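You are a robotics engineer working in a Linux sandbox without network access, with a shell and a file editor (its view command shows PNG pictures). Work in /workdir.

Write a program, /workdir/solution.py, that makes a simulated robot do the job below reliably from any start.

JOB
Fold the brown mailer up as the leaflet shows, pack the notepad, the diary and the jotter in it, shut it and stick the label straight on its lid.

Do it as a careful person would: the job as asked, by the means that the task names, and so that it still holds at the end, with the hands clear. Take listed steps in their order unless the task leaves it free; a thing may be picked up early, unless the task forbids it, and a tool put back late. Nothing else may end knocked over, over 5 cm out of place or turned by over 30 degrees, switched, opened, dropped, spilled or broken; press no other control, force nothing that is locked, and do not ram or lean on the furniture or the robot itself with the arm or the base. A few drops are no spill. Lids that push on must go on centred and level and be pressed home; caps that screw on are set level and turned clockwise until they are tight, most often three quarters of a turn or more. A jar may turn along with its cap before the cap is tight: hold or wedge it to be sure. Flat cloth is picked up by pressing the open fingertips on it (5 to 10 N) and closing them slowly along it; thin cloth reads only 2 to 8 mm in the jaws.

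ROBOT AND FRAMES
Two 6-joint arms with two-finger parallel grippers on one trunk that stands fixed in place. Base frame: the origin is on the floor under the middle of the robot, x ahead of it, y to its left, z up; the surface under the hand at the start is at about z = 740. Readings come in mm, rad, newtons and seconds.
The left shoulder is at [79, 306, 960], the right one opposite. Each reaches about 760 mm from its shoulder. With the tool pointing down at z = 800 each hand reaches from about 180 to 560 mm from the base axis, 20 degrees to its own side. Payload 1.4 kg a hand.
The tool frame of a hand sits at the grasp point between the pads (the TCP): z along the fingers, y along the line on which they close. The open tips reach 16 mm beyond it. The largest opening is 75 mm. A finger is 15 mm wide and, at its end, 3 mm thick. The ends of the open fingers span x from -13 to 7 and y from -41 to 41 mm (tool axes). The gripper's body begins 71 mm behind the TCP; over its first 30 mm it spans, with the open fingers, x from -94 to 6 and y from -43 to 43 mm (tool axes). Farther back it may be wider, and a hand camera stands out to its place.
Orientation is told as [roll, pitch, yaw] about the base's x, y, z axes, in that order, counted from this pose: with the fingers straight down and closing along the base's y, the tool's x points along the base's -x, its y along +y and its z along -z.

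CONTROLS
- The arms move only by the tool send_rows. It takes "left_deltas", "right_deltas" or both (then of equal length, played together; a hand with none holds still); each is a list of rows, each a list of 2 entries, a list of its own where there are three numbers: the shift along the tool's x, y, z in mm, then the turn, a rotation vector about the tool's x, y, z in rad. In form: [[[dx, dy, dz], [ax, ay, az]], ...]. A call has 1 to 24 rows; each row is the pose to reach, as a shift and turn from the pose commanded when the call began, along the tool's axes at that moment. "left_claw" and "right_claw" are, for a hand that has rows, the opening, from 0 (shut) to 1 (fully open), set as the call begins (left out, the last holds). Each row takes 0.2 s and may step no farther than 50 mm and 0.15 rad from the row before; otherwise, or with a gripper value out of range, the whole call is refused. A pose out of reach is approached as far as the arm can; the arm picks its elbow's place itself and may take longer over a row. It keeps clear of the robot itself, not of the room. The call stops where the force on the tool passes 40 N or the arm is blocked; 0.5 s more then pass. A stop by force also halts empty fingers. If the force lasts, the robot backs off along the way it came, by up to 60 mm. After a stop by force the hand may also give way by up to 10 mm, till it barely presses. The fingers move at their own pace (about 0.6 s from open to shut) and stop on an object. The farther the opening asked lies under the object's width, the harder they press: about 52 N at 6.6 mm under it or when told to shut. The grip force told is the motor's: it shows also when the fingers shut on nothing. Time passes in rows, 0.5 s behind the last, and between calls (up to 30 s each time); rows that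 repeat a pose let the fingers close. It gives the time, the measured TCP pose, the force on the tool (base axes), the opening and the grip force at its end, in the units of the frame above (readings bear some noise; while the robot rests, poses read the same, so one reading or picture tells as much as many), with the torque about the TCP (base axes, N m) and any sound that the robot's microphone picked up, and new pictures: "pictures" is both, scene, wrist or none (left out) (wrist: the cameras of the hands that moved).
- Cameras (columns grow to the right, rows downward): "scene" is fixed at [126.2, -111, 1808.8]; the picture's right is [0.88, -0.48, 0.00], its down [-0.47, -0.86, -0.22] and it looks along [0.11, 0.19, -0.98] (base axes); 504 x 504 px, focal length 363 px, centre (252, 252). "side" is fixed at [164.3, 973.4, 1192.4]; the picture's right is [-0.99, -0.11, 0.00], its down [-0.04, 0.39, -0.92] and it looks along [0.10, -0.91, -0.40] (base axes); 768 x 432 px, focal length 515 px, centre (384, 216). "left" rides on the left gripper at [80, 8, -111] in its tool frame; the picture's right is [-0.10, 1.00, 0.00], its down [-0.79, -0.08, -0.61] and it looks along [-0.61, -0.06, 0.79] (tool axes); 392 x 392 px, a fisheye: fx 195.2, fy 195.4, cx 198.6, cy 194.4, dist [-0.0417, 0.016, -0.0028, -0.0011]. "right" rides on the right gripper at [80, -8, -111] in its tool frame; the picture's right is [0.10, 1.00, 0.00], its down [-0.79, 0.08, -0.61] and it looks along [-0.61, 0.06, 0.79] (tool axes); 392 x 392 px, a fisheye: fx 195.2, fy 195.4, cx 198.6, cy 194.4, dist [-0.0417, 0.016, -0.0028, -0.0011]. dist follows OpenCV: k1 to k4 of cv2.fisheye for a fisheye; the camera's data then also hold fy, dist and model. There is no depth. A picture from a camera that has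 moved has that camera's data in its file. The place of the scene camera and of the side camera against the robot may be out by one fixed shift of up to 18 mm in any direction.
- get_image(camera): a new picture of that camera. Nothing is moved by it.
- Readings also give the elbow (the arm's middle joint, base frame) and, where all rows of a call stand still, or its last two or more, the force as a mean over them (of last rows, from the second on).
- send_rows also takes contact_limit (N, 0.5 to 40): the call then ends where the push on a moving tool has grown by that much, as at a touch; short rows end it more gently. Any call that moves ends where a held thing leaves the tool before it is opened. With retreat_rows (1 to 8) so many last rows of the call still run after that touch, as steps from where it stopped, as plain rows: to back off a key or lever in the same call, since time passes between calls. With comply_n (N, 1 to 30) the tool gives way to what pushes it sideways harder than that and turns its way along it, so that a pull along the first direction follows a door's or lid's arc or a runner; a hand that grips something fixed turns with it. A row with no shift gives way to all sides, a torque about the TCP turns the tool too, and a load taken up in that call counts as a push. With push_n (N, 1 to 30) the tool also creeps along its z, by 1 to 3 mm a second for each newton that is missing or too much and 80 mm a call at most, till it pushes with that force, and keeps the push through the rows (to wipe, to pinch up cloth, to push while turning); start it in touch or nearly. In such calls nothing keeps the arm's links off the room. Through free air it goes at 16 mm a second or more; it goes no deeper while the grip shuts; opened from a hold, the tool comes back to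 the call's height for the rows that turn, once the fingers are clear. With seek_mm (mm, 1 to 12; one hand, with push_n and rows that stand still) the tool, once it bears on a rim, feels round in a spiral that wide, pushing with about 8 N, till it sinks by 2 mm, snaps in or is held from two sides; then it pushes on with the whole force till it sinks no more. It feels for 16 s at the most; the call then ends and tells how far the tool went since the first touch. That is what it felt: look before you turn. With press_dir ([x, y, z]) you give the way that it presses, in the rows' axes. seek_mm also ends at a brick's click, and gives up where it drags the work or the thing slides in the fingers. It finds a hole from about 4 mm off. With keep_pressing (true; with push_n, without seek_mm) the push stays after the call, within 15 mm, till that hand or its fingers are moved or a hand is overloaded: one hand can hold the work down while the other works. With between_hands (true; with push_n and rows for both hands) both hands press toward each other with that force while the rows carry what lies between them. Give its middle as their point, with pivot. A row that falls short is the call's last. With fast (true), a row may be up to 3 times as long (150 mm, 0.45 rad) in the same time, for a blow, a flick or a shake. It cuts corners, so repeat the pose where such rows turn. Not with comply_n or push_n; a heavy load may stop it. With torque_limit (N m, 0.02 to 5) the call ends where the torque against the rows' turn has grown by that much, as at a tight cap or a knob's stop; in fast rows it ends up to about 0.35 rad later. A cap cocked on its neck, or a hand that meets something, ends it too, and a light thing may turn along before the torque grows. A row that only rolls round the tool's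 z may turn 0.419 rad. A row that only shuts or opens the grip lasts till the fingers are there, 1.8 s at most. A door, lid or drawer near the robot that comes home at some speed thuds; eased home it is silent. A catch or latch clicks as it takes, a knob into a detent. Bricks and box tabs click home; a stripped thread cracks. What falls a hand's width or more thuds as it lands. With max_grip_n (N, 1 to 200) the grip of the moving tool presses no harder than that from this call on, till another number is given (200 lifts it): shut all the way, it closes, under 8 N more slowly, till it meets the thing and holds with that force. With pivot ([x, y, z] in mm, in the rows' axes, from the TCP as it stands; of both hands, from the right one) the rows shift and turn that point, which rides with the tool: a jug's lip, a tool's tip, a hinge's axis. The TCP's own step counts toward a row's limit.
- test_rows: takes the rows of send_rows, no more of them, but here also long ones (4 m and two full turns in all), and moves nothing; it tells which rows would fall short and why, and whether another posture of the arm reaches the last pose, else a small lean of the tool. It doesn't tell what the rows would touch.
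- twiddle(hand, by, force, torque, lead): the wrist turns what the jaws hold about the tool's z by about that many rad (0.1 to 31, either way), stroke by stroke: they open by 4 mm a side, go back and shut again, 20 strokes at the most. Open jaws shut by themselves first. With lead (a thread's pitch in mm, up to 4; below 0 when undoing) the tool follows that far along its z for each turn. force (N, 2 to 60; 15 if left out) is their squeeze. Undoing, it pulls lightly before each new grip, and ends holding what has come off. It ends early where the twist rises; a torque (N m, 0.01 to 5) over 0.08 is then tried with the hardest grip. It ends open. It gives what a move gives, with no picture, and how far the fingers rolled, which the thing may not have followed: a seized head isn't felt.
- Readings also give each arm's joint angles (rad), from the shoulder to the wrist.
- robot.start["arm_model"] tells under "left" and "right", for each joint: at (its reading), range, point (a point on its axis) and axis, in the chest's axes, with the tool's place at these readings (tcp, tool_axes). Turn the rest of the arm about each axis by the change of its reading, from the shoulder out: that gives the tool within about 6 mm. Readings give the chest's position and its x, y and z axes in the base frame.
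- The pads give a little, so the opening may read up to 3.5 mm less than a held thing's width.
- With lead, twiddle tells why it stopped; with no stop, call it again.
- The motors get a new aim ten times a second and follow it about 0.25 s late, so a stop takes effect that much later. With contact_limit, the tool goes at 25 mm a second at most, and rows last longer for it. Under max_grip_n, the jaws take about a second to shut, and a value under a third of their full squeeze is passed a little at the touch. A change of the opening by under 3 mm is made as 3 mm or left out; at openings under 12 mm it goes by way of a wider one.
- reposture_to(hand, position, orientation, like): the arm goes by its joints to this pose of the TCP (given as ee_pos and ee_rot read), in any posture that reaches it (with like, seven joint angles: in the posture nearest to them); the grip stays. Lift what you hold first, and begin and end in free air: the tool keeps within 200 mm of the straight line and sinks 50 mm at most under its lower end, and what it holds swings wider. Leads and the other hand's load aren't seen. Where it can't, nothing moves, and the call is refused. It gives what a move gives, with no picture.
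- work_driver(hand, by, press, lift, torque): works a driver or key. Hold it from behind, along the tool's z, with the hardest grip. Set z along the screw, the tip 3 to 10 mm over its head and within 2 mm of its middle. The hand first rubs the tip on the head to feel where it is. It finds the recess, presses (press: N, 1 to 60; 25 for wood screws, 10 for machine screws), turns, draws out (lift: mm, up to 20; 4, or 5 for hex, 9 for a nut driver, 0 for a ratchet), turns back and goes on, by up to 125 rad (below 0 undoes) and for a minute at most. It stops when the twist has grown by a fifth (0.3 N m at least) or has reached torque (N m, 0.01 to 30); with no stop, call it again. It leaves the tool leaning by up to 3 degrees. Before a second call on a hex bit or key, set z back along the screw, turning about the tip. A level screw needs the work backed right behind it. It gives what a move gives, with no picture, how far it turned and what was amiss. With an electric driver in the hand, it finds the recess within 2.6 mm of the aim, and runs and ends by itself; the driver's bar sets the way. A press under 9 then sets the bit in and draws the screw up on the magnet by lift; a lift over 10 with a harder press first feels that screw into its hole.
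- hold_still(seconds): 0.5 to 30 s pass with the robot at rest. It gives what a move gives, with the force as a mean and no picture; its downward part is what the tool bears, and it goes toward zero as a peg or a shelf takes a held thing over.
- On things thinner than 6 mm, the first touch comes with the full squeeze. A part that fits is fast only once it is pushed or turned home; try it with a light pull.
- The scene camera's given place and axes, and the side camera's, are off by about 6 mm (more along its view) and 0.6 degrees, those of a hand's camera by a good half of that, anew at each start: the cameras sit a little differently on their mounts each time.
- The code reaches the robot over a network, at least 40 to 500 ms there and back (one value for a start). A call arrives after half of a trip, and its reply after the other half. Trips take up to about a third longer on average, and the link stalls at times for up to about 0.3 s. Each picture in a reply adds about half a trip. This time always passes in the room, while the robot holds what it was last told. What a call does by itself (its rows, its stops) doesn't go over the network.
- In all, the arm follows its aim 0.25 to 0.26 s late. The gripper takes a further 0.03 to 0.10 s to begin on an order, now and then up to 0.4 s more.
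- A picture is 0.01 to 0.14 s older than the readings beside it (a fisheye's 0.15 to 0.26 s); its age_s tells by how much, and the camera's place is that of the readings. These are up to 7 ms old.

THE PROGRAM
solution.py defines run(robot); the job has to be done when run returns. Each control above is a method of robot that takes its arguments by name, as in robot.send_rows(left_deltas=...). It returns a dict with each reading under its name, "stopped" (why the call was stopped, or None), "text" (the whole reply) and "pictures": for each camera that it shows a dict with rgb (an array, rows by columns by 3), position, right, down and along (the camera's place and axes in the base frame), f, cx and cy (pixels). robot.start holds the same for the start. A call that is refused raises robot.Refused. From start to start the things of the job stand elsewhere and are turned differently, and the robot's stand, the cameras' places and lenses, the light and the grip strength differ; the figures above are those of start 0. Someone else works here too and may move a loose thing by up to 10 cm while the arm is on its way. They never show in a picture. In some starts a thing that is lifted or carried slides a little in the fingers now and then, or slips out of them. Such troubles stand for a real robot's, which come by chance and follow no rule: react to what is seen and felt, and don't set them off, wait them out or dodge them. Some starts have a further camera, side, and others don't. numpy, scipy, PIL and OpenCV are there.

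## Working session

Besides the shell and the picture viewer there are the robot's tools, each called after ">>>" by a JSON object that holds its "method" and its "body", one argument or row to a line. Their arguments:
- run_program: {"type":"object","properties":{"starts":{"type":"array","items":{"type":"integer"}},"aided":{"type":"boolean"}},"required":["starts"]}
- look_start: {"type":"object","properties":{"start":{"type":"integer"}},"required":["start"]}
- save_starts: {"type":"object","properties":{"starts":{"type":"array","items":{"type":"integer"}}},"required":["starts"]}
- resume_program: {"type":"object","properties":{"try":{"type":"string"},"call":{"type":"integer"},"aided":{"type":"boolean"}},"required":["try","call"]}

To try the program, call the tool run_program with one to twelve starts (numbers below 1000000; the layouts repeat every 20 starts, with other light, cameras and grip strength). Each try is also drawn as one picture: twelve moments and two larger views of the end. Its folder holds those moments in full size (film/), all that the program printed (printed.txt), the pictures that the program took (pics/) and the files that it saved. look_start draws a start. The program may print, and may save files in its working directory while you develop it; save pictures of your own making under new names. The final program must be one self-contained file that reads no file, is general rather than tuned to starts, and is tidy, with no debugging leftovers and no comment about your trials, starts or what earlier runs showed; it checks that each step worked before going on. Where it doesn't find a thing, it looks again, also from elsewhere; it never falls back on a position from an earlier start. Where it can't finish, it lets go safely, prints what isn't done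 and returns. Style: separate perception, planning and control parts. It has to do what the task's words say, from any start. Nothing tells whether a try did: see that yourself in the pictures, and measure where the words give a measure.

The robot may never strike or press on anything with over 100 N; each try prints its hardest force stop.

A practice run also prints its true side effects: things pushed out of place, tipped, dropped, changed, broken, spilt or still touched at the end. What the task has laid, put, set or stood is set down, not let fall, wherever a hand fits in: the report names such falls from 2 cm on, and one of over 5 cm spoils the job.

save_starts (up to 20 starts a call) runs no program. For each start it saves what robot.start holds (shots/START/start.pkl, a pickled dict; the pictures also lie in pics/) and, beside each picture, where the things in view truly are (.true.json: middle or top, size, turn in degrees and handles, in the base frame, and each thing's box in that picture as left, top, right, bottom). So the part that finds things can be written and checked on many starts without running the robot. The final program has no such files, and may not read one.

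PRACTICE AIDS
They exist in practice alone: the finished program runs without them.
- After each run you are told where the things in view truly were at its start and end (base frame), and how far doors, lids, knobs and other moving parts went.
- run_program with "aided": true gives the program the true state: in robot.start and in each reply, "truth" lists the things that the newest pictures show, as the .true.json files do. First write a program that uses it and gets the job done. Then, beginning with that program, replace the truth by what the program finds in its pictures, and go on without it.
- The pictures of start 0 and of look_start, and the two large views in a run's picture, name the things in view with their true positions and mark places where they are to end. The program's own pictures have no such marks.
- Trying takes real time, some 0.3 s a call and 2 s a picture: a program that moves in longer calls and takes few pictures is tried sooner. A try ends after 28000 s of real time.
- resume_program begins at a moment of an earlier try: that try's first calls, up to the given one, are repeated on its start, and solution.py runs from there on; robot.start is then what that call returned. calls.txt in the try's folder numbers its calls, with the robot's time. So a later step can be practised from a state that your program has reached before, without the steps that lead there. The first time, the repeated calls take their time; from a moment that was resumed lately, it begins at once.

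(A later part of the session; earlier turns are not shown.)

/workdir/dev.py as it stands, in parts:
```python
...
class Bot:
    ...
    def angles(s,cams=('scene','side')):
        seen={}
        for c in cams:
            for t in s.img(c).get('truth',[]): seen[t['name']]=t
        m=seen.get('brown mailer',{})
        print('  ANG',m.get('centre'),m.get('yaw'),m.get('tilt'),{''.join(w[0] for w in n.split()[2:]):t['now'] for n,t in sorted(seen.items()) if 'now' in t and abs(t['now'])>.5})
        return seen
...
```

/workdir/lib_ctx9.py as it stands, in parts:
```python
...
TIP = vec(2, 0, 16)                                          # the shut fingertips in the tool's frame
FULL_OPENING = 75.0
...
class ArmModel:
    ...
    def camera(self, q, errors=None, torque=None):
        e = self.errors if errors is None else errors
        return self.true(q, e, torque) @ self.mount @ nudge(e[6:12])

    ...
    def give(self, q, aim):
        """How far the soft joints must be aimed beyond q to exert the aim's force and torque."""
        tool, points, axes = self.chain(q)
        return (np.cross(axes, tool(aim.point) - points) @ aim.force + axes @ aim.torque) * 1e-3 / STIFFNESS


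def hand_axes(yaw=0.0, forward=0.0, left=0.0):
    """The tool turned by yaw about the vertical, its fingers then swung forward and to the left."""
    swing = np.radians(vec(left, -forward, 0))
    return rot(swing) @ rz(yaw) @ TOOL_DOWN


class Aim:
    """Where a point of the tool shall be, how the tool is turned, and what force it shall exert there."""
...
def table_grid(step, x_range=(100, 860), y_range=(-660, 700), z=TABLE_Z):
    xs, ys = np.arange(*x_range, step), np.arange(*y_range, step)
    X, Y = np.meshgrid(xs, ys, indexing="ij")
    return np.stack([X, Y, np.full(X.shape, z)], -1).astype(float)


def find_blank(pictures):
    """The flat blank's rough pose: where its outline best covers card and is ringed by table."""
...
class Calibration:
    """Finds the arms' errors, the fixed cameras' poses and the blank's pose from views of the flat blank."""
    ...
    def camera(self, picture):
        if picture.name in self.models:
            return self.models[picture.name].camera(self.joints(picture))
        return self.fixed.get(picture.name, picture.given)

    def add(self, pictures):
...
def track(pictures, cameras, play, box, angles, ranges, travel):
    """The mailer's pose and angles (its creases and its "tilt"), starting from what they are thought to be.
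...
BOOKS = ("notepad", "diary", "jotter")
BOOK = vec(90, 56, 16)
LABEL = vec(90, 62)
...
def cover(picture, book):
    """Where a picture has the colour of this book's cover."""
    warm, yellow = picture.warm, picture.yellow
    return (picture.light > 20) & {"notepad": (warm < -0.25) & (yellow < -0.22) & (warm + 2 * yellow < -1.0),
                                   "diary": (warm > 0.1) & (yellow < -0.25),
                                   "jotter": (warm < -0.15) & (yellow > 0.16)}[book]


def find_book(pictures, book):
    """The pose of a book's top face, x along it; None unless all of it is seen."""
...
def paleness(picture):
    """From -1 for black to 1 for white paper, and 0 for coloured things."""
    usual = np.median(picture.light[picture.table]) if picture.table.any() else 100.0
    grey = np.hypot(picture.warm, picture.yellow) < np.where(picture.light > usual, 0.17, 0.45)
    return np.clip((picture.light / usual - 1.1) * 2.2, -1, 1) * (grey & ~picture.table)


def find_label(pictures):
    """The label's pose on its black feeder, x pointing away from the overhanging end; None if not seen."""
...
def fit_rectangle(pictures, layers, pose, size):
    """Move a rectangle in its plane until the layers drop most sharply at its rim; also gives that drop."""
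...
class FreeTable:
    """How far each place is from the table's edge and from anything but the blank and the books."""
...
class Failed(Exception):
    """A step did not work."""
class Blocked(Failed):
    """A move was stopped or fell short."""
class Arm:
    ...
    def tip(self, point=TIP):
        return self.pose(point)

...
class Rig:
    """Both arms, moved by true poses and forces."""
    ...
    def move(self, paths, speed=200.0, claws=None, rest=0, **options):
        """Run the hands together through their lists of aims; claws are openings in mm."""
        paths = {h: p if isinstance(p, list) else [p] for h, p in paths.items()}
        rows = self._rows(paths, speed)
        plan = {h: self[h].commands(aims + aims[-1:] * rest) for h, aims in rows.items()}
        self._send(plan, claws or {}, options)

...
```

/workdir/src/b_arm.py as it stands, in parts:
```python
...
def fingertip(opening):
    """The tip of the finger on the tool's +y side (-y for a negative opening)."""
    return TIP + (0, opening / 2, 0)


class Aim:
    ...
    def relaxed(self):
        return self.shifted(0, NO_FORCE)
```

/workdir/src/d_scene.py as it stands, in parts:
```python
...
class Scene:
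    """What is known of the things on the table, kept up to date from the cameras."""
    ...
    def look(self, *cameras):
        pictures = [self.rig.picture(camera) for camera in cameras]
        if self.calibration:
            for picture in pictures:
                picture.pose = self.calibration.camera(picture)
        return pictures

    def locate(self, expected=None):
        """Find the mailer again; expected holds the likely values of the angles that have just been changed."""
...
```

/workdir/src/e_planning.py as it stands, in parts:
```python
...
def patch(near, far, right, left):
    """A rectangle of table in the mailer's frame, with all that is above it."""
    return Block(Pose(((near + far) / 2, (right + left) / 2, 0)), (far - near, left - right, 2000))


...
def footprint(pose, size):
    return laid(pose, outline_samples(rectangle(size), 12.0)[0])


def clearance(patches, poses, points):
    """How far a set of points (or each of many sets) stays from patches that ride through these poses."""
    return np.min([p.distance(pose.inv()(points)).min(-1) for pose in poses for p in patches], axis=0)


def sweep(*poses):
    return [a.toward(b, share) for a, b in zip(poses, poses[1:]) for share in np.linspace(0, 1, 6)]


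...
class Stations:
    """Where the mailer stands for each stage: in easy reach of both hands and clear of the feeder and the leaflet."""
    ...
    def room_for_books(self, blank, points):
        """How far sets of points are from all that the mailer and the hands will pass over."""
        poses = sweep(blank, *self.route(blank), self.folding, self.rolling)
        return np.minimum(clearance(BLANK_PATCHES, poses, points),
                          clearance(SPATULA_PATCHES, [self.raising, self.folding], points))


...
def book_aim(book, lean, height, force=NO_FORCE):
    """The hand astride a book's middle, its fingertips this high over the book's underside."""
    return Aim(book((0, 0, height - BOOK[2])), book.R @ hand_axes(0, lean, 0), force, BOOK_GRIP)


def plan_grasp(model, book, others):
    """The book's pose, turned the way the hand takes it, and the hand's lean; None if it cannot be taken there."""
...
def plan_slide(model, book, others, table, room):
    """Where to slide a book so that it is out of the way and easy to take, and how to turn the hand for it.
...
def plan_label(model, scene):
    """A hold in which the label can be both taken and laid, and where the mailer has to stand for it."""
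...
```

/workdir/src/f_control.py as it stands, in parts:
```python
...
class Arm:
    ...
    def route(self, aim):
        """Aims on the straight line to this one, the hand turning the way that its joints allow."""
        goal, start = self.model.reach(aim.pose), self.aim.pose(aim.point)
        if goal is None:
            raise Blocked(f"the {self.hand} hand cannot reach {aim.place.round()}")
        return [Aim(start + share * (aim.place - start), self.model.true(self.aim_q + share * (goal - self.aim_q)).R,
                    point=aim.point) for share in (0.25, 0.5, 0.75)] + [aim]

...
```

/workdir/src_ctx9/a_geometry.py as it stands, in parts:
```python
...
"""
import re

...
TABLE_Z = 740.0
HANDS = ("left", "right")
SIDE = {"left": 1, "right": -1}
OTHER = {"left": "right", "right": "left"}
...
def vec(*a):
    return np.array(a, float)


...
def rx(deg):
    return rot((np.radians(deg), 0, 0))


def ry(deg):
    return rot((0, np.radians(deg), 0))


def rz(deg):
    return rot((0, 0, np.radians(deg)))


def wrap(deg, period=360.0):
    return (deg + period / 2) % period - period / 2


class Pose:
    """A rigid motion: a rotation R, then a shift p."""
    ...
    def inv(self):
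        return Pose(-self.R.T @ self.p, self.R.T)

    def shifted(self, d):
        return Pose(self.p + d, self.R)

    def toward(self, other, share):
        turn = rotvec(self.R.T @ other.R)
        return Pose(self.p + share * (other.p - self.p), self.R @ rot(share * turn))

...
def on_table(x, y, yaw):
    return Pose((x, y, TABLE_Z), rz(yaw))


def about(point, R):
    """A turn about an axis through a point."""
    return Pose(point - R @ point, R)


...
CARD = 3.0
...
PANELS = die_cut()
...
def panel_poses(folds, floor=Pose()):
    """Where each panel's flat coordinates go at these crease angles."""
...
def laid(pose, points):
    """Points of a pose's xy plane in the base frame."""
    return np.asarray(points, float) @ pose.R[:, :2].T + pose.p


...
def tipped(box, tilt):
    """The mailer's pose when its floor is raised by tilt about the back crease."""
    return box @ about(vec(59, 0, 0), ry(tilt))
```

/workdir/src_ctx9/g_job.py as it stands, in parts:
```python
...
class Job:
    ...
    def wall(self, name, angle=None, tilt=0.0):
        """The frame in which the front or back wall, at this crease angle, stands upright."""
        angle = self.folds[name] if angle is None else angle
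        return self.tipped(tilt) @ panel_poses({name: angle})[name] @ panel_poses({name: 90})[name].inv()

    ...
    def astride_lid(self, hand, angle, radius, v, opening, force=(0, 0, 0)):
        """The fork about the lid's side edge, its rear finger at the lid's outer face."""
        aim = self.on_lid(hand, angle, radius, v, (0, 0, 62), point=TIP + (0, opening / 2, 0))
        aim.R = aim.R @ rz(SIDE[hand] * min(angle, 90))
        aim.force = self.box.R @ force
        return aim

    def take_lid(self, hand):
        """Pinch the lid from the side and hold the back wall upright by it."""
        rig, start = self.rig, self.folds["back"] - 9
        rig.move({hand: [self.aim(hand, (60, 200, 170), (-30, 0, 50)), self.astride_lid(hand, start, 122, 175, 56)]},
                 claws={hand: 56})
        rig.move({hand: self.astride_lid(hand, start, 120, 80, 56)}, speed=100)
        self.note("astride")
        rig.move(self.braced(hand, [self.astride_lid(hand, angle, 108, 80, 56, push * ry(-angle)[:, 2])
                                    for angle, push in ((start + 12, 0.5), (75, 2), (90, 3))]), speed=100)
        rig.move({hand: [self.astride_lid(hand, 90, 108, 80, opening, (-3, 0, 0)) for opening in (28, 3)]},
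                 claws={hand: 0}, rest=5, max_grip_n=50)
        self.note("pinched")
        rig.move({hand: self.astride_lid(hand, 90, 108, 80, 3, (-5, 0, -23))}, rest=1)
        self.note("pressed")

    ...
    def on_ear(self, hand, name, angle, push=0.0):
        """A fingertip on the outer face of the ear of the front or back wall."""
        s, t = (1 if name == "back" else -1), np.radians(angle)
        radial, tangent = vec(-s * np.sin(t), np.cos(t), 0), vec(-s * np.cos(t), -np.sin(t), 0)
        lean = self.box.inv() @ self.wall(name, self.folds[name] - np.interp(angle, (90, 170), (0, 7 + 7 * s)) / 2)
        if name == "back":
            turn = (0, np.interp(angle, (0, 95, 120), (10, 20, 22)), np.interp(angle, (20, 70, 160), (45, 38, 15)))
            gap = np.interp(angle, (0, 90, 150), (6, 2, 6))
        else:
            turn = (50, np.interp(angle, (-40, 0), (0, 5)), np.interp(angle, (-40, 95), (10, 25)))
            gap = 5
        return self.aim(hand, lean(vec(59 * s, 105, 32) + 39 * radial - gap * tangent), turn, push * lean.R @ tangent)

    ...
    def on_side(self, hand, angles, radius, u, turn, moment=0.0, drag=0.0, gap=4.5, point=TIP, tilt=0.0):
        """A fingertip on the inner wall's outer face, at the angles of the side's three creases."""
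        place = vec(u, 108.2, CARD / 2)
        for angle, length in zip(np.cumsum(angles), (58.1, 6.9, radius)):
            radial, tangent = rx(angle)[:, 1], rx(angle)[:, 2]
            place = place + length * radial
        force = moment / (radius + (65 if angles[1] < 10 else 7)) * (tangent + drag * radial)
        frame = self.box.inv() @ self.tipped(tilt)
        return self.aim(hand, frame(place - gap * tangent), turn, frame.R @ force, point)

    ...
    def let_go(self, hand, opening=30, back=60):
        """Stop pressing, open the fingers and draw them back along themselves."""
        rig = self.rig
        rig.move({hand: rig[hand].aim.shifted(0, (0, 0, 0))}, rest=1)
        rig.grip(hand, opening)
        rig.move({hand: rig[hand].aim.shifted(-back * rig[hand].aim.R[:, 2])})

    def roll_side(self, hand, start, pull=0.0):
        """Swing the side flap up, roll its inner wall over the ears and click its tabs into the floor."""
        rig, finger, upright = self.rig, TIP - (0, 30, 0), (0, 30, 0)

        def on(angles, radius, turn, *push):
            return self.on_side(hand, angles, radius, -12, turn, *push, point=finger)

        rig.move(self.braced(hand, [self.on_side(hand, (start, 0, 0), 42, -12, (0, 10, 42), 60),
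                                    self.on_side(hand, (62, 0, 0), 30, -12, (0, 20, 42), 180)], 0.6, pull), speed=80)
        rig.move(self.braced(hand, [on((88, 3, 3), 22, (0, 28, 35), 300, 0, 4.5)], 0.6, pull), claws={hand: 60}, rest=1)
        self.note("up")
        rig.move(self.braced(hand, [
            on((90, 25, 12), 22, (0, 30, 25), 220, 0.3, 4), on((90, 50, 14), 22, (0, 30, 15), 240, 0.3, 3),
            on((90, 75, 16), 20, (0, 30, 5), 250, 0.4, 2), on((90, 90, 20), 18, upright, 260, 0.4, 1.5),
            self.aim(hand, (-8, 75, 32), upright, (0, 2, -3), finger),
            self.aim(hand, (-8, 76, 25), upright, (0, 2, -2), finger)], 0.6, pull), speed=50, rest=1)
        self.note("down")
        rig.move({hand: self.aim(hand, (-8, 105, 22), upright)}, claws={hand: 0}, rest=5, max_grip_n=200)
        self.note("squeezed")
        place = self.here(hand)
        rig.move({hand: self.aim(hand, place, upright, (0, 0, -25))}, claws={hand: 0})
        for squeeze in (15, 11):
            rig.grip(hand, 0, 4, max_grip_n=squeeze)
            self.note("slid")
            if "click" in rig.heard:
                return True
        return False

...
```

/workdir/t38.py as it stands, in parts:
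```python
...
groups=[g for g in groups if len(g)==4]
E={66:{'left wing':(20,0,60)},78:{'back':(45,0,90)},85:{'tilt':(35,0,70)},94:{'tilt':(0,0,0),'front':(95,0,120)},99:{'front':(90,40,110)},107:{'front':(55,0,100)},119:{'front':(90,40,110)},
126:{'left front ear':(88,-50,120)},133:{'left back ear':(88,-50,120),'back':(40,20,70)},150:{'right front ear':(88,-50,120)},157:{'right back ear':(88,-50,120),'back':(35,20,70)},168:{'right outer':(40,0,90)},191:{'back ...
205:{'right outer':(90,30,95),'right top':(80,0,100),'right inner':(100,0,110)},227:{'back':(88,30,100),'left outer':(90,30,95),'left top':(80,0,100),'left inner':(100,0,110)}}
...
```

```bash
cd /workdir; rm src/g_job.py
cat > src/g_worker.py <<'E'


# =============================================================================
# The steps of the job
# =============================================================================

LEFT, RIGHT = HANDS
OUTER_PAD = fingertip(FULL_OPENING)


class Worker:
    """Moves that all steps share.

    Places are in the mailer's frame, told for the left hand and mirrored for the right.  A turn is the hand's
    yaw, then how far its fingers swing forward and inward.
    """

    def __init__(self, rig, scene):
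        self.rig, self.scene = rig, scene

    @property
    def box(self):
        return self.scene.box

    @property
    def folds(self):
        return self.scene.folds

    def aim(self, hand, place, turn=(0, 0, 0), force=NO_FORCE, point=TIP, frame=None):
        s, frame = SIDE[hand], frame or self.box
        mirror = vec(1, s, 1)
        return Aim(frame(mirror * place), frame.R @ hand_axes(s * turn[0], turn[1], -s * turn[2]),
                   self.box.R @ (mirror * force), mirror * point)

    def by(self, hand, aim, shift):
        return aim.shifted(self.box.R @ (vec(1, SIDE[hand], 1) * shift))

    def here(self, hand):
        arm = self.rig[hand]
        return self.box.inv()(arm.tip(arm.aim.point)) * (1, SIDE[hand], 1)

    def pinches(self, hand, layers=1):
        """Whether the fingers are shut on so many layers of card."""
        return CARD * (layers - 0.7) < self.rig[hand].width < CARD * (layers + 1)

    def touch(self, aims):
        """Set fingertips down gently where they are aimed."""
        self.rig.move({hand: aim.shifted((0, 0, 9)) for hand, aim in aims.items()}, speed=100)
        self.rig.move({hand: aim.shifted((0, 0, -3)) for hand, aim in aims.items()}, speed=15, rest=1)

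    def press(self, hands, newtons):
        arms = [self.rig[hand] for hand in hands]
        self.rig.move({a.hand: Aim(a.tip(a.aim.point), a.aim.R, (0, 0, -newtons), a.aim.point) for a in arms})

    def hold(self, hand, place, turn, newtons):
        self.touch({hand: self.aim(hand, place, turn)})
        self.press([hand], newtons)

    def lift_off(self, hands, rise):
        aims = {hand: self.rig[hand].aim.relaxed() for hand in hands}
        self.rig.move({hand: [aim, aim.shifted((0, 0, rise))] for hand, aim in aims.items()})

    def let_go(self, hand, opening=30, back=60):
        """Stop pressing, open the fingers and draw them back along themselves."""
        arm = self.rig[hand]
        self.rig.move({hand: arm.aim.relaxed()}, rest=1)
        self.rig.grip(hand, opening)
        self.rig.move({hand: arm.aim.shifted(-back * arm.aim.R[:, 2])})

    def braced(self, hand, aims, share=0.8, pull=0.0):
        """The working hand's aims, and those of the other hand, which holds the mailer against them."""
        holder = self.rig[OTHER[hand]].aim
        pushes = [-share * aim.force - pull * self.box.R[:, 0] for aim in aims]
        return {hand: aims, OTHER[hand]: [holder.shifted(0, (*push[:2], holder.force[2])) for push in pushes]}

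    def slide(self, paths):
        """Take what the fingertips press on through these places, then make up for the arms' give."""
        rig, aims = self.rig, {}
        for hand, places in paths.items():
            aim = rig[hand].aim
            aims[hand] = [Aim(b, aim.R, aim.force + 2 * (b - a) / (np.linalg.norm(b - a) + 0.5))
                          for a, b in zip([aim.place, *places], places)]
        rig.move(aims, speed=60, rest=1)
        for _ in range(2):
            short = {hand: (places[-1] - rig[hand].tip()) * (1, 1, 0) for hand, places in paths.items()}
            if max(map(np.linalg.norm, short.values())) > 3:
                rig.move({hand: rig[hand].aim.shifted(d) for hand, d in short.items()}, speed=40, rest=1)
        rig.move({hand: Aim(rig[hand].tip(), rig[hand].aim.R) for hand in paths})

    def drag(self, route, height):
        """Slide the mailer through these poses with one fingertip of each hand."""
        spot = np.clip(350 - self.box.p[0], 0, 100 if height <= CARD else 20), 85, height
        aims = {hand: self.aim(hand, spot, (0, 0, 10)) for hand in HANDS}
        self.rig.move({hand: self.rig[hand].route(aim.shifted((0, 0, 70))) for hand, aim in aims.items()},
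                      claws=dict.fromkeys(HANDS, 0))
        self.touch(aims)
        self.press(HANDS, 6)
        held = {hand: self.box.inv()(self.rig[hand].aim.place) for hand in HANDS}
        self.slide({hand: [pose(held[hand]) for pose in sweep(self.box, *route)[1:]] for hand in HANDS})
        self.scene.box = route[-1]
        self.lift_off(HANDS, 70)

    def stands_at(self, goal, distance=10.0, angle=4.0):
        shift, turn = self.box.gap(goal)
        return shift < distance and turn < np.radians(angle)

    def look_at(self, hand, point):
        """Pictures of a point from close above it."""
        arm = self.rig[hand]
        shoulder = arm.model.points[0]
        x, y = (point - shoulder)[:2]
        reach, heading = np.hypot(x, y), rz(np.degrees(np.arctan2(y, x)))
        place = (*(shoulder + np.clip(reach, 240, 530) * heading[:, 0])[:2], point[2] + 125)
        self.travel(hand, Aim(place, heading @ hand_axes(0, np.interp(reach, (400, 600), (0, 25)), 0)))
        return self.scene.look(hand, "scene")

    def travel(self, hand, aim, **options):
        self.rig.move({hand: self.rig[hand].route(aim)}, rest=1, **options)

    def step_aside(self, hand):
        self.travel(hand, Aim((320, 330 * SIDE[hand], TABLE_Z + 200), hand_axes()))

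    def back_off(self, hand):
        """Free a hand from whatever it touches and lift it clear."""
        arm = self.rig[hand]
        with suppress(Blocked):
            self.rig.move({hand: Aim(arm.tip(), arm.pose.R)})
            if 1 < arm.width < 12:
                self.rig.grip(hand, 25)
            out = arm.aim.shifted(-50 * arm.aim.R[:, 2])
            self.rig.move({hand: [out, out.shifted((0, 0, np.clip(TABLE_Z + 130 - out.place[2], 0, 90)))]}, speed=100)

    def repeat(self, what, hand, act, done, expected=None, tries=3):
        """Do something with a hand and look at the mailer, until it has worked."""
        other = self.rig[OTHER[hand]]
        for _ in range(tries):
            holding = other.aim
            try:
                act()
            except Blocked:
                if holding.force.any():
                    self.rig.move({other.hand: Aim(other.tip(holding.point), holding.R, holding.force, holding.point)})
                self.back_off(hand)
                if not holding.force.any():
                    self.back_off(other.hand)
            self.scene.locate(expected)
            if done():
                return
        raise Failed(what)

    def fold(self, crease, least, hand, act, expected, tries=3):
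        """Repeat a move until a crease is seen to be folded by at least so much."""
        self.repeat(f"the {crease} crease does not stay folded", hand, act, lambda: self.folds[crease] >= least,
                    expected, tries)


class Surveyor(Worker):
    """Finds the things, and calibrates the arms and the cameras on the flat blank."""

    LOOKOUTS = ((320, 330), (480, 300), (330, 450), (450, 170))
    VIEWS = (((0, 150, 130), (0, 0, 0)), ((-20, 130, 110), (-70, 0, 35)), ((70, 130, 110), (-25, 25, 20)),
             ((10, 130, 100), (30, 0, 40)), ((-30, 170, 110), (-50, -10, 5)), ((30, 100, 100), (0, 10, 15)))
    CLOSE_VIEWS = (((20, 100, 40), (-45, 15, 25)), ((0, 90, 35), (0, 0, 10)))

    def survey(self):
        scene = self.scene
        pictures = self.calibrate() or self.calibrate()
        if not pictures:
            raise Failed("the flat mailer is not found lying still")
        for count, more in enumerate(self.look_round()):
            pictures += more
            scene.books = {book: find_book(pictures, book) for book in BOOKS}
            scene.label = find_label(pictures)
            if count and scene.label and all(scene.books.values()):
                outlines = [laid(self.box, panel[3]) for panel in PANELS.values()]
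                scene.table = FreeTable(pictures, outlines + [footprint(p, BOOK + 8) for p in scene.books.values()])
                return
        raise Failed("not found: " + ", ".join(n for n, p in {**scene.books, "label": scene.label}.items() if not p))

    def look_round(self):
        for x, y in self.LOOKOUTS:
            self.rig.move({hand: self.rig[hand].route(Aim((x, y * SIDE[hand], TABLE_Z + 200), hand_axes()))
                           for hand in HANDS}, rest=1, claws=dict.fromkeys(HANDS, 0))
            yield self.scene.look("scene", *HANDS)

    def calibrate(self):
        """Gives the hand cameras' pictures, or None if the blank is not seen or has been moved meanwhile."""
        rig, scene, first = self.rig, self.scene, []
        for more in self.look_round():
            first += more
            scene.box = find_blank(first)
            if scene.box:
                break
        else:
            return None
        scene.calibration = calibration = Calibration({hand: rig[hand].model for hand in HANDS}, scene.box)
        calibration.add(first[-3:-2])
        x, y = np.clip(scene.box.p[0], 330, 370), scene.box.p[1]
        pictures = []
        for views, frame in ((self.VIEWS, on_table(x, 0.6 * y, 0)), (self.CLOSE_VIEWS, on_table(x, y, 0))):
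            for view in views:
                rig.move({hand: self.aim(hand, *view, frame=frame) for hand in HANDS}, rest=1)
                pictures += scene.look(*HANDS)
                calibration.add(pictures[-2:])
        calibration.add(first[-2:])
        self.lift_off(HANDS, 110)
        for picture in pictures:
            picture.pose = calibration.camera(picture)
        scene.box = calibration.mailer
        now, _, share = track(scene.look("scene"), [0.5], scene.box, scene.folds, (), 24)
        return pictures if share > 0.3 and self.stands_at(now, 5, 2) else None
E
cat > src/h_folder.py <<'E'


class BoxFolder(Worker):
    """Folds the flat blank up into an open box.

    A crease keeps only about half of the angle that it is bent by, so the panels are overfolded, and one hand
    holds the box while the other works.
    """

    def place_blank(self):
        self.scene.locate()
        stations = Stations(self.scene)
        if not self.stands_at(stations.raising):
            self.repeat("the blank does not slide into place", LEFT, lambda: self.drag(stations.route(self.box), CARD),
                        lambda: self.stands_at(stations.raising), tries=4)

    def raise_back_wall(self):
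        def attempt():
            if self.folds["left wing"] < 9:
                self.fold("left wing", 9, LEFT, lambda: self.pry_wing(LEFT), {"left wing": 12}, tries=5)
            self.swing_lid_up(LEFT)

        self.fold("back", 32, LEFT, attempt, {"back": 45, "left wing": 14, "lid": 0})

    def raise_front_wall(self):
        def attempt():
            self.tip_back(LEFT)
            self.scene.locate({"tilt": 42, "back": self.folds["back"]})
            self.repeat("the front wall is not caught", RIGHT, lambda: self.catch_front_wall(RIGHT),
                        lambda: self.pinches(RIGHT))
            self.bend_front_wall(RIGHT, Stations(self.scene).folding)

        self.fold("front", 40, RIGHT, attempt, {"front": 52, "tilt": 0})
        self.fold("front", 80, LEFT, lambda: self.overfold_front_wall(LEFT),
                  {"front": 90, "left front ear": -41, "right front ear": -41})

    def fold_ears(self):
        for hand in HANDS:
            if hand == RIGHT:
                self.repeat("the front wall is not caught", LEFT, lambda: self.take_front_wall(LEFT),
                            lambda: self.pinches(LEFT), {"front": 90})
                self.lift_off([RIGHT], 90)
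                self.rig.move({RIGHT: self.aim(RIGHT, (-40, 200, 130), (20, 5, 20))})
                self.scene.locate({"back": self.folds["back"]})
            for wall in ("front", "back"):
                ear = f"{hand} {wall} ear"
                self.fold(ear, 60, hand, lambda: self.fold_ear(hand, wall), {ear: 88, wall: self.folds[wall]})

    def fold_right_wall(self):
        self.fold("right outer", 25, RIGHT, lambda: self.raise_side(RIGHT), {"right outer": 40, "back": self.folds["back"]})
        self.hold_floor(RIGHT)
        self.let_go(LEFT)
        self.rig.move({LEFT: self.aim(LEFT, (-30, 180, 170), (-45, 10, 40))})
        self.scene.locate({"back": self.folds["back"]})
        self.repeat("the lid is not caught", LEFT, lambda: self.take_lid(LEFT),
                    lambda: self.pinches(LEFT) and self.folds["back"] > 78, {"back": 88, "lid": 2})
        self.lift_off([RIGHT], 120)
        self.rig.move({RIGHT: [self.aim(RIGHT, place, (0, 10, 42)) for place in ((-25, 200, 150), (-15, 228, 95))]})
        self.scene.locate({"right outer": self.folds["right outer"]})
        self.rig.move({RIGHT: self.aim(RIGHT, (-12, 218, 64), (0, 10, 42))})
        self.lock_side(RIGHT, self.folds["right outer"], 5)
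        self.release_lid(LEFT)
        self.scene.locate({"back": 85, "left wing": 0})

    def fold_left_wall(self):
        stations = Stations(self.scene)
        self.under_flap(LEFT, stations.rolling)
        self.lock_side(LEFT, 30, 0)
        self.let_go(LEFT, 30, 80)
        self.scene.locate({"back": 90})
        self.carry(RIGHT, stations.packing)
        self.let_go(RIGHT, 30, 80)
        self.step_aside(RIGHT)
        self.scene.locate({f"{hand} {crease}": self.folds[f"{hand} {crease}"] for hand in HANDS for crease in ("outer", "inner")})
        if min(self.folds[f"{hand} {crease}"] for hand in HANDS for crease in ("outer", "inner")) < 80:
            raise Failed("a side wall has sprung open")

    # ---- Back wall -----------------------------------------------------------

    def pry_wing(self, hand):
        """Lift the lid's wing off the table by the friction of one fingertip pushed against its edge."""
        rig, holder, turn = self.rig, OTHER[hand], (0, 5, 15)
        radius, preload, out, up = 48.5, 9.0, vec(0, 1, 0), vec(0, 0, 1)
        rig.move({holder: self.aim(holder, (165, 50, 50), (0, 10, 20)),
                  hand: self.aim(hand, (180, 160, 50), turn, point=OUTER_PAD)}, claws={hand: FULL_OPENING, holder: 0}, rest=1)
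        self.hold(holder, (165, 50, CARD), (0, 10, 20), 22)
        self.scene.locate()
        self.touch({hand: self.aim(hand, (180, 152, 0), turn, point=OUTER_PAD)})
        start = self.here(hand)
        start[1] = 144
        rig.move(self.braced(hand, [self.aim(hand, start, turn, -push * out - 3.5 * up, OUTER_PAD) for push in (5, 5, preload)]),
                 speed=10, rest=1)
        crease, aims = self.here(hand) - radius * out, []
        for rise in np.r_[0, 0, np.cumsum(np.minimum(np.linspace(0.8, 5, 40), 3.0))][:25]:
            _, radial, tangent = rx(min(np.degrees(rise / radius), 55)).T
            aims.append(self.aim(hand, crease + radius * radial, turn,
                                 -preload * radial + 2 * min(rise / 6, 1) * tangent, OUTER_PAD))
        rig.move(self.braced(hand, aims))
        away = self.aim(hand, crease + (radius + 18) * radial, turn, point=OUTER_PAD)
        rig.move(self.braced(hand, [aims[-1].relaxed(), away]), speed=100)
        self.lift_off([holder], 60)

    def on_lid(self, hand, angle, radius, v, turn, moment=0.0, gap=1.5, point=TIP, roll=False):
        """A fingertip on the lid's outer face while the back wall stands at this angle; the hand may roll with it."""
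        radial, _, tangent = ry(-angle).T
        aim = self.aim(hand, vec(59, v, CARD / 2) + radius * radial - gap * tangent, turn, moment / radius * tangent, point)
        aim.R = aim.R @ rz(roll * SIDE[hand] * min(angle, 90))
        return aim

    def swing_lid_up(self, hand):
        """Slip a finger under the raised wing and on under the lid, and swing lid and back wall up together."""
        rig, holder, flat, held = self.rig, OTHER[hand], (0, 0, 60), (-90, 25, 25)
        spot = max(-42, 280 - self.box.p[0]), 0
        rig.move({hand: self.aim(hand, (185, 165, 40), flat, point=OUTER_PAD), holder: self.aim(holder, (*spot, 50), held)},
                 claws={hand: FULL_OPENING, holder: 0})
        self.hold(holder, (*spot, CARD), held, 22)
        rig.move({hand: [self.aim(hand, place, flat, point=OUTER_PAD) for place in ((185, 160, 6), (185, 135, 5))]}, speed=50)
        rig.move(self.braced(hand, [self.aim(hand, (185, v, 5), flat, force, OUTER_PAD) for v, force in (
            (115, (0, -2, 1)), (98, (0, -2.5, 1.5)), (82, (0, -2.5, 1.5)))]), speed=30, rest=1)
        rig.move(self.braced(hand, [
            self.on_lid(hand, angle, radius, v, flat, moment, point=OUTER_PAD, roll=True) for angle, radius, moment, v in (
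                (8, 125, 250, 82), (15, 123, 400, 82), (30, 120, 420, 82), (45, 118, 420, 82), (60, 116, 420, 82),
                (75, 116, 420, 82), (90, 116, 400, 82), (107, 116, 380, 82), (90, 120, 200, 82), (70, 124, 50, 82),
                (50, 128, 0, 82), (42, 128, 0, 175))]), speed=100, rest=1)
        self.lift_off([holder], 60)

    # ---- Front wall ----------------------------------------------------------

    def wall(self, name, angle, tilt=0.0):
        """The frame in which the front or back wall, at this crease angle, stands upright."""
        return panel_poses({name: angle}, tipped(self.box, tilt))[name] @ panel_poses({name: 90})[name].inv()

    def tip_back(self, hand):
        """Press the raised lid down, so that the floor and the front wall rise off the table."""
        turn = (-90, 25, 35)
        self.rig.move({hand: [self.aim(hand, (60, 200, 160), (-45, 10, 45)), self.aim(hand, (0, 170, 175), turn),
                              self.aim(hand, (10, 60, 175), turn)],
                       OTHER[hand]: self.aim(OTHER[hand], (-50, 260, 170), (-90, 20, 15))})
        self.rig.move({hand: [self.on_lid(hand, angle, 175, 60, turn, gap=-4) for angle in (85, 68, 50, 35, 22)]},
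                      speed=120, rest=1)

    def catch_front_wall(self, hand):
        frame, turn = self.wall("front", self.folds["front"], self.folds["tilt"]), (-90, 0, 20)
        self.rig.move({hand: self.aim(hand, (-59, 70, 85), turn, frame=frame)}, claws={hand: 45})
        self.rig.move({hand: self.aim(hand, (-59, 60, 34), turn, frame=frame)}, speed=80, rest=1)
        self.rig.grip(hand, 0, 8, max_grip_n=30)

    def bend_front_wall(self, hand, goal):
        """Crease the pinched front wall by pressing the floor back onto the table, and take the blank to the goal."""
        rig, other, turn, tilt = self.rig, OTHER[hand], (-90, 0, 20), self.folds["tilt"]
        rig.move({other: [self.by(other, rig[other].aim, (0, 60, 40)), self.aim(other, (60, 250, 150), (-60, 10, 40))]})
        rig.move({hand: [self.aim(hand, (-59, 60, 34), turn, (0, 0, -7), frame=self.wall("front", 100 * s, tilt * (1 - s)))
                         for s in (0.2, 0.5, 0.8, 1.0)]}, speed=80, rest=1)
        self.scene.locate({"front": 99, "tilt": 0})
        grip = vec(-59, *self.here(hand)[1:])
        rig.move({hand: [self.aim(hand, grip + (0, 0, 2), turn, frame=self.box.toward(goal, s)) for s in (0, 0.5, 1)]
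                  + [self.aim(hand, grip, turn, (0, 0, -3), frame=goal)]}, speed=80, rest=1)
        self.scene.box = goal
        self.scene.locate({"front": 90})
        rig.move({hand: self.aim(hand, grip, turn, (0, 0, -2), frame=self.wall("front", 60))})
        self.let_go(hand)

    def overfold_front_wall(self, hand):
        """Press the front wall nearly flat, so that it springs back to upright; the other hand stays on the floor."""
        rig, holder, held, turn = self.rig, OTHER[hand], (-90, 0, 42), (0, 0, 25)

        def on(angle, moment=0.0, gap=2.0):
            backward, _, tangent = ry(angle).T
            return self.aim(hand, vec(-59, 20, CARD / 2) - 47 * backward - gap * tangent, turn,
                            moment / 47 * (tangent + 0.3 * backward))

        over = [self.aim(hand, (-90, 130, 150), turn), self.aim(hand, (-120, 40, 100), turn)]
        if rig[holder].aim.force.any():
            rig.move({hand: over}, claws={hand: 0})
        else:
            rig.move({holder: [self.aim(holder, (-10, 80, 90), held), self.aim(holder, (25, 55, 50), held)], hand: over},
                     claws=dict.fromkeys(HANDS, 0))
            self.hold(holder, (25, 55, CARD), held, 22)
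        rig.move({hand: self.aim(hand, (-120, 20, 42), turn)})
        rig.move(self.braced(hand, [on(*step) for step in (
            (60, 0, 20), (75, 200, 14), (90, 400, 12), (110, 450, 9), (130, 500, 5), (145, 750), (157, 1050),
            (164, 1300))]), speed=80, rest=2)
        rig.move(self.braced(hand, [on(*step) for step in (
            (160, 600), (145, 400, 3), (125, 250, 5), (105, 80, 10), (90, 0, 25), (90, 0, 45))]), speed=80)
        rig.move({hand: self.aim(hand, (-100, 90, 100), (20, 0, 15))})

    def on_front_wall(self, hand, angle, force=NO_FORCE, rise=0.0, at=(36, 34)):
        return self.aim(hand, (-59, at[0], at[1] + rise), (-90, 0, 42), force, frame=self.wall("front", angle))

    def take_front_wall(self, hand):
        rig, angle = self.rig, self.folds["front"]
        rig.move({hand: [self.aim(hand, (-40, 130, 130), (-45, 10, 35)), self.on_front_wall(hand, angle, rise=50)]},
                 claws={hand: 30})
        rig.move({hand: self.on_front_wall(hand, angle)}, speed=80, rest=1)
        rig.grip(hand, 0, 7, max_grip_n=45)
        rig.move({hand: [self.on_front_wall(hand, angle, (0, 0, -8)), self.on_front_wall(hand, 90, (0, 0, -8))]}, rest=1)

    # ---- Ears ----------------------------------------------------------------

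    def on_ear(self, hand, wall, angle, push=0.0):
        """A fingertip on the outer face of the ear of the front or back wall."""
        s, t = (1 if wall == "back" else -1), np.radians(angle)
        radial, tangent = vec(-s * np.sin(t), np.cos(t), 0), vec(-s * np.cos(t), -np.sin(t), 0)
        lean = self.box.inv() @ self.wall(wall, self.folds[wall] - np.interp(angle, (90, 170), (0, 3.5 + 3.5 * s)))
        if wall == "back":
            turn = (0, np.interp(angle, (0, 95, 120), (10, 20, 22)), np.interp(angle, (20, 70, 160), (45, 38, 15)))
            gap = np.interp(angle, (0, 90, 150), (6, 2, 6))
        else:
            turn = (50, np.interp(angle, (-40, 0), (0, 5)), np.interp(angle, (-40, 95), (10, 25)))
            gap = 5
        return self.aim(hand, lean(vec(59 * s, 105, 32) + 39 * radial - gap * tangent), turn, push * lean.R @ tangent)

    def fold_ear(self, hand, wall):
        start = min(self.folds[f"{hand} {wall} ear"], 0.0)
        if wall == "back":
            lean = self.box.inv() @ self.wall(wall, self.folds[wall])
            behind = [np.maximum(lean(place), (0, 0, 5.5)) for place in ((80, 144, 76), (78, 144, 40))]
            behind = [self.aim(hand, place, (0, 12, 45)) for place in behind]
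            approach = [self.by(hand, behind[0], shift) for shift in ((-10, 45, 110), (0, 36, 36))]
        else:
            behind = [self.on_ear(hand, wall, start - 22)]
            approach = [self.by(hand, behind[0], (0, 0, 70))]
        swing = [self.on_ear(hand, wall, angle, np.interp(angle - start, (0, 30, 100, 170), (0, 1.0, 1.6, 2.2)))
                 for angle in np.linspace(start, 176 if wall == "back" else 160, 9)]
        self.rig.move({hand: approach}, claws={hand: 0})
        self.rig.move({hand: behind + swing}, speed=100, rest=1)
        back = [self.on_ear(hand, wall, angle) for angle in (145, 125, 105, 85, 65)]
        self.rig.move({hand: back + [self.by(hand, back[-1], (0, 30, 70))]}, speed=100, rest=1)

    # ---- Side walls ----------------------------------------------------------

    def on_side(self, hand, angles, radius, u, turn, moment=0.0, drag=0.0, gap=4.5, point=TIP):
        """A fingertip on the inner wall's outer face, at the angles of the side's three creases."""
        place = vec(u, 108.2, CARD / 2)
        for angle, length in zip(np.cumsum(angles), (58.1, 6.9, radius)):
            _, radial, tangent = rx(angle).T
            place = place + length * radial
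        force = moment / (radius + (65 if angles[1] < 10 else 7)) * (tangent + drag * radial)
        return self.aim(hand, place - gap * tangent, turn, force, point)

    def raise_side(self, hand):
        """The other hand lifts the box by its front wall, so that a finger gets under the side flap and swings it up."""
        rig, holder, low = self.rig, OTHER[hand], (0, 8, 40)
        at = self.here(holder)[1:]
        rig.move({holder: self.on_front_wall(holder, 90, at=at)})
        rig.move({hand: [self.aim(hand, (-30, 240, 130), low), self.aim(hand, (-30, 240, 48), low)],
                  holder: self.on_front_wall(holder, 90, (0, 0, 1), rise=75, at=at)}, speed=120, rest=1)
        rig.move({hand: self.aim(hand, (-30, 196, 46), low)}, speed=80)
        swing = [self.on_side(hand, (angle, 0, 0), 34, u, turn, moment) for angle, u, turn, moment in (
            (30, -28, low, 200), (45, -24, low, 220), (65, -20, (0, 14, 42), 260), (88, -15, (0, 20, 35), 330))]
        rig.move({hand: swing[0], holder: self.on_front_wall(holder, 90, rise=-1, at=at)}, speed=80)
        rig.move({hand: swing[0], holder: self.on_front_wall(holder, 90, (0, 0, -18), at=at)}, rest=1)
        rig.move(self.braced(hand, swing), speed=100, rest=1)
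        away = [self.aim(hand, (-22, 235, 85), low), self.aim(hand, (-22, 220, 170), low)]
        rig.move(self.braced(hand, [aim.relaxed() for aim in swing[:0:-1]] + away), rest=1)

    def hold_floor(self, hand):
        turn = (0, 30, 20)
        self.rig.move({hand: [self.aim(hand, (-15, 130, 140), turn), self.aim(hand, (-14, 50, 90), turn)]}, claws={hand: 0})
        self.hold(hand, (-14, 50, CARD), turn, 18)

    def astride_lid(self, hand, angle, radius, v, opening, force=NO_FORCE):
        """The fork about the lid's side edge, its rear finger at the lid's outer face."""
        aim = self.on_lid(hand, angle, radius, v, (0, 0, 55), point=fingertip(opening), roll=True)
        return aim.shifted(0, self.box.R @ force)

    def take_lid(self, hand):
        """Pinch the lid from the side and hold the back wall upright by it."""
        rig, start = self.rig, self.folds["back"] - 9
        rig.move({hand: [self.aim(hand, (60, 200, 170), (-30, 0, 50)), self.astride_lid(hand, start, 122, 175, 56)]},
                 claws={hand: 56})
        rig.move({hand: self.astride_lid(hand, start, 120, 80, 56)}, speed=100)
        rig.move(self.braced(hand, [self.astride_lid(hand, angle, 108, 80, 56, push * ry(-angle)[:, 2])
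                                    for angle, push in ((start + 12, 0.5), (75, 2), (90, 3))]), speed=100)
        rig.move({hand: [self.astride_lid(hand, 90, 108, 80, opening, (-3, 0, 0)) for opening in (28, 3)]},
                 claws={hand: 0}, rest=5, max_grip_n=50)
        rig.move({hand: self.astride_lid(hand, 90, 108, 80, 3, (-5, 0, -22))}, rest=1)

    def release_lid(self, hand):
        """Let the lid go, and on the way out bend its raised wing back out of the side flap's way."""
        rig = self.rig
        rig.move({hand: rig[hand].aim.relaxed()}, rest=1)
        rig.grip(hand, 40)
        aim = rig[hand].aim
        rig.move({hand: [self.by(hand, aim, shift) for shift in ((0, 48, 15), (42, 48, 15), (42, 90, 30), (0, 110, 70))]},
                 speed=100, rest=1)

    def lock_side(self, hand, start, pull):
        """Swing the side flap up, roll its inner wall over the ears and click its tabs into the floor."""
        rig, finger, upright = self.rig, fingertip(-60), (0, 30, 0)

        def on(angles, radius, turn, *push):
            return self.on_side(hand, angles, radius, -12, turn, *push, point=finger)

        rig.move(self.braced(hand, [self.on_side(hand, (start, 0, 0), 42, -12, (0, 10, 42), 60),
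                                    self.on_side(hand, (62, 0, 0), 30, -12, (0, 20, 42), 180)], 0.6, pull), speed=80)
        rig.move(self.braced(hand, [on((88, 3, 3), 22, (0, 28, 35), 300, 0, 4.5)], 0.6, pull), claws={hand: 60}, rest=1)
        rig.move(self.braced(hand, [
            on((90, 25, 12), 22, (0, 30, 25), 220, 0.3, 4), on((90, 50, 14), 22, (0, 30, 15), 240, 0.3, 3),
            on((90, 75, 16), 20, (0, 30, 5), 250, 0.4, 2), on((90, 90, 20), 18, upright, 260, 0.4, 1.5),
            self.aim(hand, (-8, 75, 32), upright, (0, 2, -3), finger),
            self.aim(hand, (-8, 76, 25), upright, (0, 2, -2), finger)], 0.6, pull), speed=50, rest=1)
        clicks = rig.clicks
        rig.move({hand: self.aim(hand, (-8, 105, 22), upright)}, claws={hand: 0}, rest=5, max_grip_n=200)
        rig.move({hand: self.aim(hand, self.here(hand), upright, (0, 0, -25))}, claws={hand: 0})
        for squeeze in (15, 11, 11):
            if rig.clicks < clicks + 2:
                rig.grip(hand, 0, 4, max_grip_n=squeeze)
        rig.move({hand: rig[hand].aim.shifted(0, (0, 0, -10))}, rest=1)
        self.folds.update({f"{hand} outer": 90.0, f"{hand} top": 82.0, f"{hand} inner": 98.0})
        if rig.clicks == clicks:
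            raise Failed(f"the {hand} wall does not click into the floor")

    def under_flap(self, hand, goal):
        """The other hand tilts the box by its finished wall, so that a finger gets under the flat flap."""
        rig, holder, low, turn = self.rig, OTHER[hand], (0, 10, 45), (0, 25, 0)
        rig.move({holder: rig[holder].aim.relaxed()}, rest=1)
        rig.grip(holder, 25)
        rig.move({holder: self.aim(holder, (-5, 105, 30), turn)}, rest=1)
        rig.grip(holder, 0, 4, max_grip_n=200)
        grip = self.here(holder)

        def held(roll, force=NO_FORCE):
            frame = self.box @ about(vec(0, -110 * SIDE[hand], 0), rx(SIDE[hand] * roll))
            return self.aim(holder, grip, turn, force, frame=frame)

        rig.move({holder: held(0)})
        self.scene.box = goal
        rig.move({holder: [held(0, (0, 0, -2)), held(15, (0, 0, -4))],
                  hand: [self.aim(hand, (-12, 250, 150), low), self.aim(hand, (-12, 245, 50), low)]}, claws={hand: 0}, rest=1)
        rig.move({hand: self.aim(hand, (-12, 198, 46), low)}, speed=80)
        rig.move({hand: self.on_side(hand, (30, 0, 0), 34, -12, low, 200), holder: held(0, (0, 0, -20))}, speed=60, rest=1)

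    def carry(self, hand, goal):
        """Slide the box to the goal by the wall that this hand pinches."""
        arm = self.rig[hand]
        held = self.box.inv() @ Pose(arm.tip(), arm.aim.R)
        aims = [Aim(pose.p + (0, 0, 3), pose.R) for pose in (self.box.toward(goal, s) @ held for s in (0, 0.5, 1))]
        self.rig.move({hand: aims + [aims[-1].shifted((0, 0, -3), (0, 0, -3))]}, speed=80, rest=1)
        self.scene.box = goal
E
cat > src/i_packer.py <<'E'


class Packer(Worker):
    """Slides the books out of the mailer's way and, later, stacks them in it; the left hand does both."""

    def others(self, book, among=BOOKS):
        return [self.scene.books[name] for name in among if name != book]

    def grasp(self, book, among=BOOKS):
        return plan_grasp(self.rig[LEFT].model, self.scene.books[book], self.others(book, among))

    def sight(self, book, pictures=None):
        """Find a book again, searching for it if need be; tells whether it lay where it was thought to be."""
        before = self.scene.books[book]
        found = find_book(pictures, book) if pictures else None
        for point in (before.p, *((x, y, before.p[2]) for x, y in ((450, 330), (300, 330), (560, 230), (430, 480)))):
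            found = found or find_book(self.look_at(LEFT, vec(*point)), book)
        if not found:
            raise Failed(f"the {book} is not found")
        self.scene.books[book] = found
        return np.linalg.norm(found.p - before.p) < 12 and abs(wrap(found.yaw - before.yaw, 180)) < 10

    def make_room(self):
        scene, stations = self.scene, Stations(self.scene)

        def room(points, at_goal=True):
            return stations.room_for_books(self.box, points) if at_goal else clearance(BLANK_PATCHES, [self.box], points)

        for _ in range(10):
            books = [b for b in BOOKS if room(footprint(scene.books[b], BOOK)) < 10 or not self.grasp(b)]
            if not books:
                return
            self.slide_one(books, BOOKS, room)
        raise Failed("the books cannot be got out of the way")

    def slide_one(self, books, among, room):
        """Slide the one of these books that has the freest way."""
        scene = self.scene
        plans = {b: plan_slide(self.rig[LEFT].model, scene.books[b], self.others(b, among), scene.table, room) for b in books}
        book = min(books, key=lambda b: plans[b][2] if plans[b] else np.inf)
        if not plans[book]:
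            raise Failed(f"the {book} is out of reach")
        if not self.sight(book):
            return
        goal, R, _ = plans[book]
        top = Aim(scene.books[book].p, R)
        try:
            self.travel(LEFT, top.shifted((0, 0, 50)), claws={LEFT: 0})
            self.touch({LEFT: top})
            self.press([LEFT], 5)
            self.slide({LEFT: [vec(*goal[:2], self.rig[LEFT].aim.place[2])]})
            self.lift_off([LEFT], 50)
        except Blocked:
            self.back_off(LEFT)
        scene.books[book] = Pose(goal, scene.books[book].R)
        self.sight(book)

    def pack(self):
        for layer, book in enumerate(BOOKS):
            for _ in range(4):
                try:
                    self.stow(self.fetch(book, BOOKS[layer:]), layer)
                except Blocked:
                    self.set_down()
                if self.lies_packed(book, layer):
                    break
            else:
                raise Failed(f"the {book} does not get into the mailer")

    def fetch(self, book, among):
        """Pick a book up; gives the hand's lean."""
        rig = self.rig
        self.sight(book)
        for _ in range(6):
            grasp = self.grasp(book, among)
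            if not grasp:
                self.slide_one([book], among, lambda points, _: clearance([patch(-70, 70, -120, 150)], [self.box], points))
                continue
            self.travel(LEFT, book_aim(*grasp, 110), claws={LEFT: FULL_OPENING})
            if self.sight(book, self.scene.look(LEFT)):
                break
        else:
            raise Failed(f"the {book} cannot be taken")
        pose, lean = grasp
        seen = self.scene.books[book]
        pose = Pose(seen.p, pose.R @ rz(wrap(seen.yaw - pose.yaw, 180)))
        rig.move({LEFT: book_aim(pose, lean, 26)}, rest=1)
        rig.move({LEFT: book_aim(pose, lean, 4)}, speed=30, rest=1)
        rig.grip(LEFT, 0, 6, max_grip_n=45)
        if abs(rig[LEFT].width - BOOK[1]) > 6:
            raise Blocked(f"the {book} is not between the fingers")
        rig.move({LEFT: book_aim(pose, lean, 28)}, speed=60)
        return lean

    def in_box(self, lean, u, v, z, force=NO_FORCE):
        """The hand with a book across the box, tilted so that the gripper keeps off the upright lid."""
        return Aim(self.box((u, v, z)), self.box.R @ ry(-8) @ rz(-90) @ hand_axes(0, lean, 0), force, BOOK_GRIP)

    def stow(self, lean, layer):
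        rig, rest = self.rig, 8 + BOOK[2] * layer
        self.travel(LEFT, self.in_box(lean, -15, 215, 32))
        self.scene.locate()
        rig.move({LEFT: [self.in_box(lean, *place, 76) for place in ((-15, 200), (-15, 60), (-6, 0))]}, speed=150, rest=1)
        rig.move({LEFT: self.in_box(lean, 0, 0, rest + 17)}, speed=80)
        rig.move({LEFT: [self.in_box(lean, 0, 0, rest + 1), self.in_box(lean, 0, 0, rest, (0, 0, -2))]}, speed=25, rest=1)
        rig.grip(LEFT, 63, 2)
        rig.move({LEFT: [self.in_box(lean, 0, 0, rest + 4), self.in_box(lean, -12, 0, 95)]}, speed=80)
        rig.move({LEFT: self.in_box(lean, -20, 20, 125)}, rest=1)

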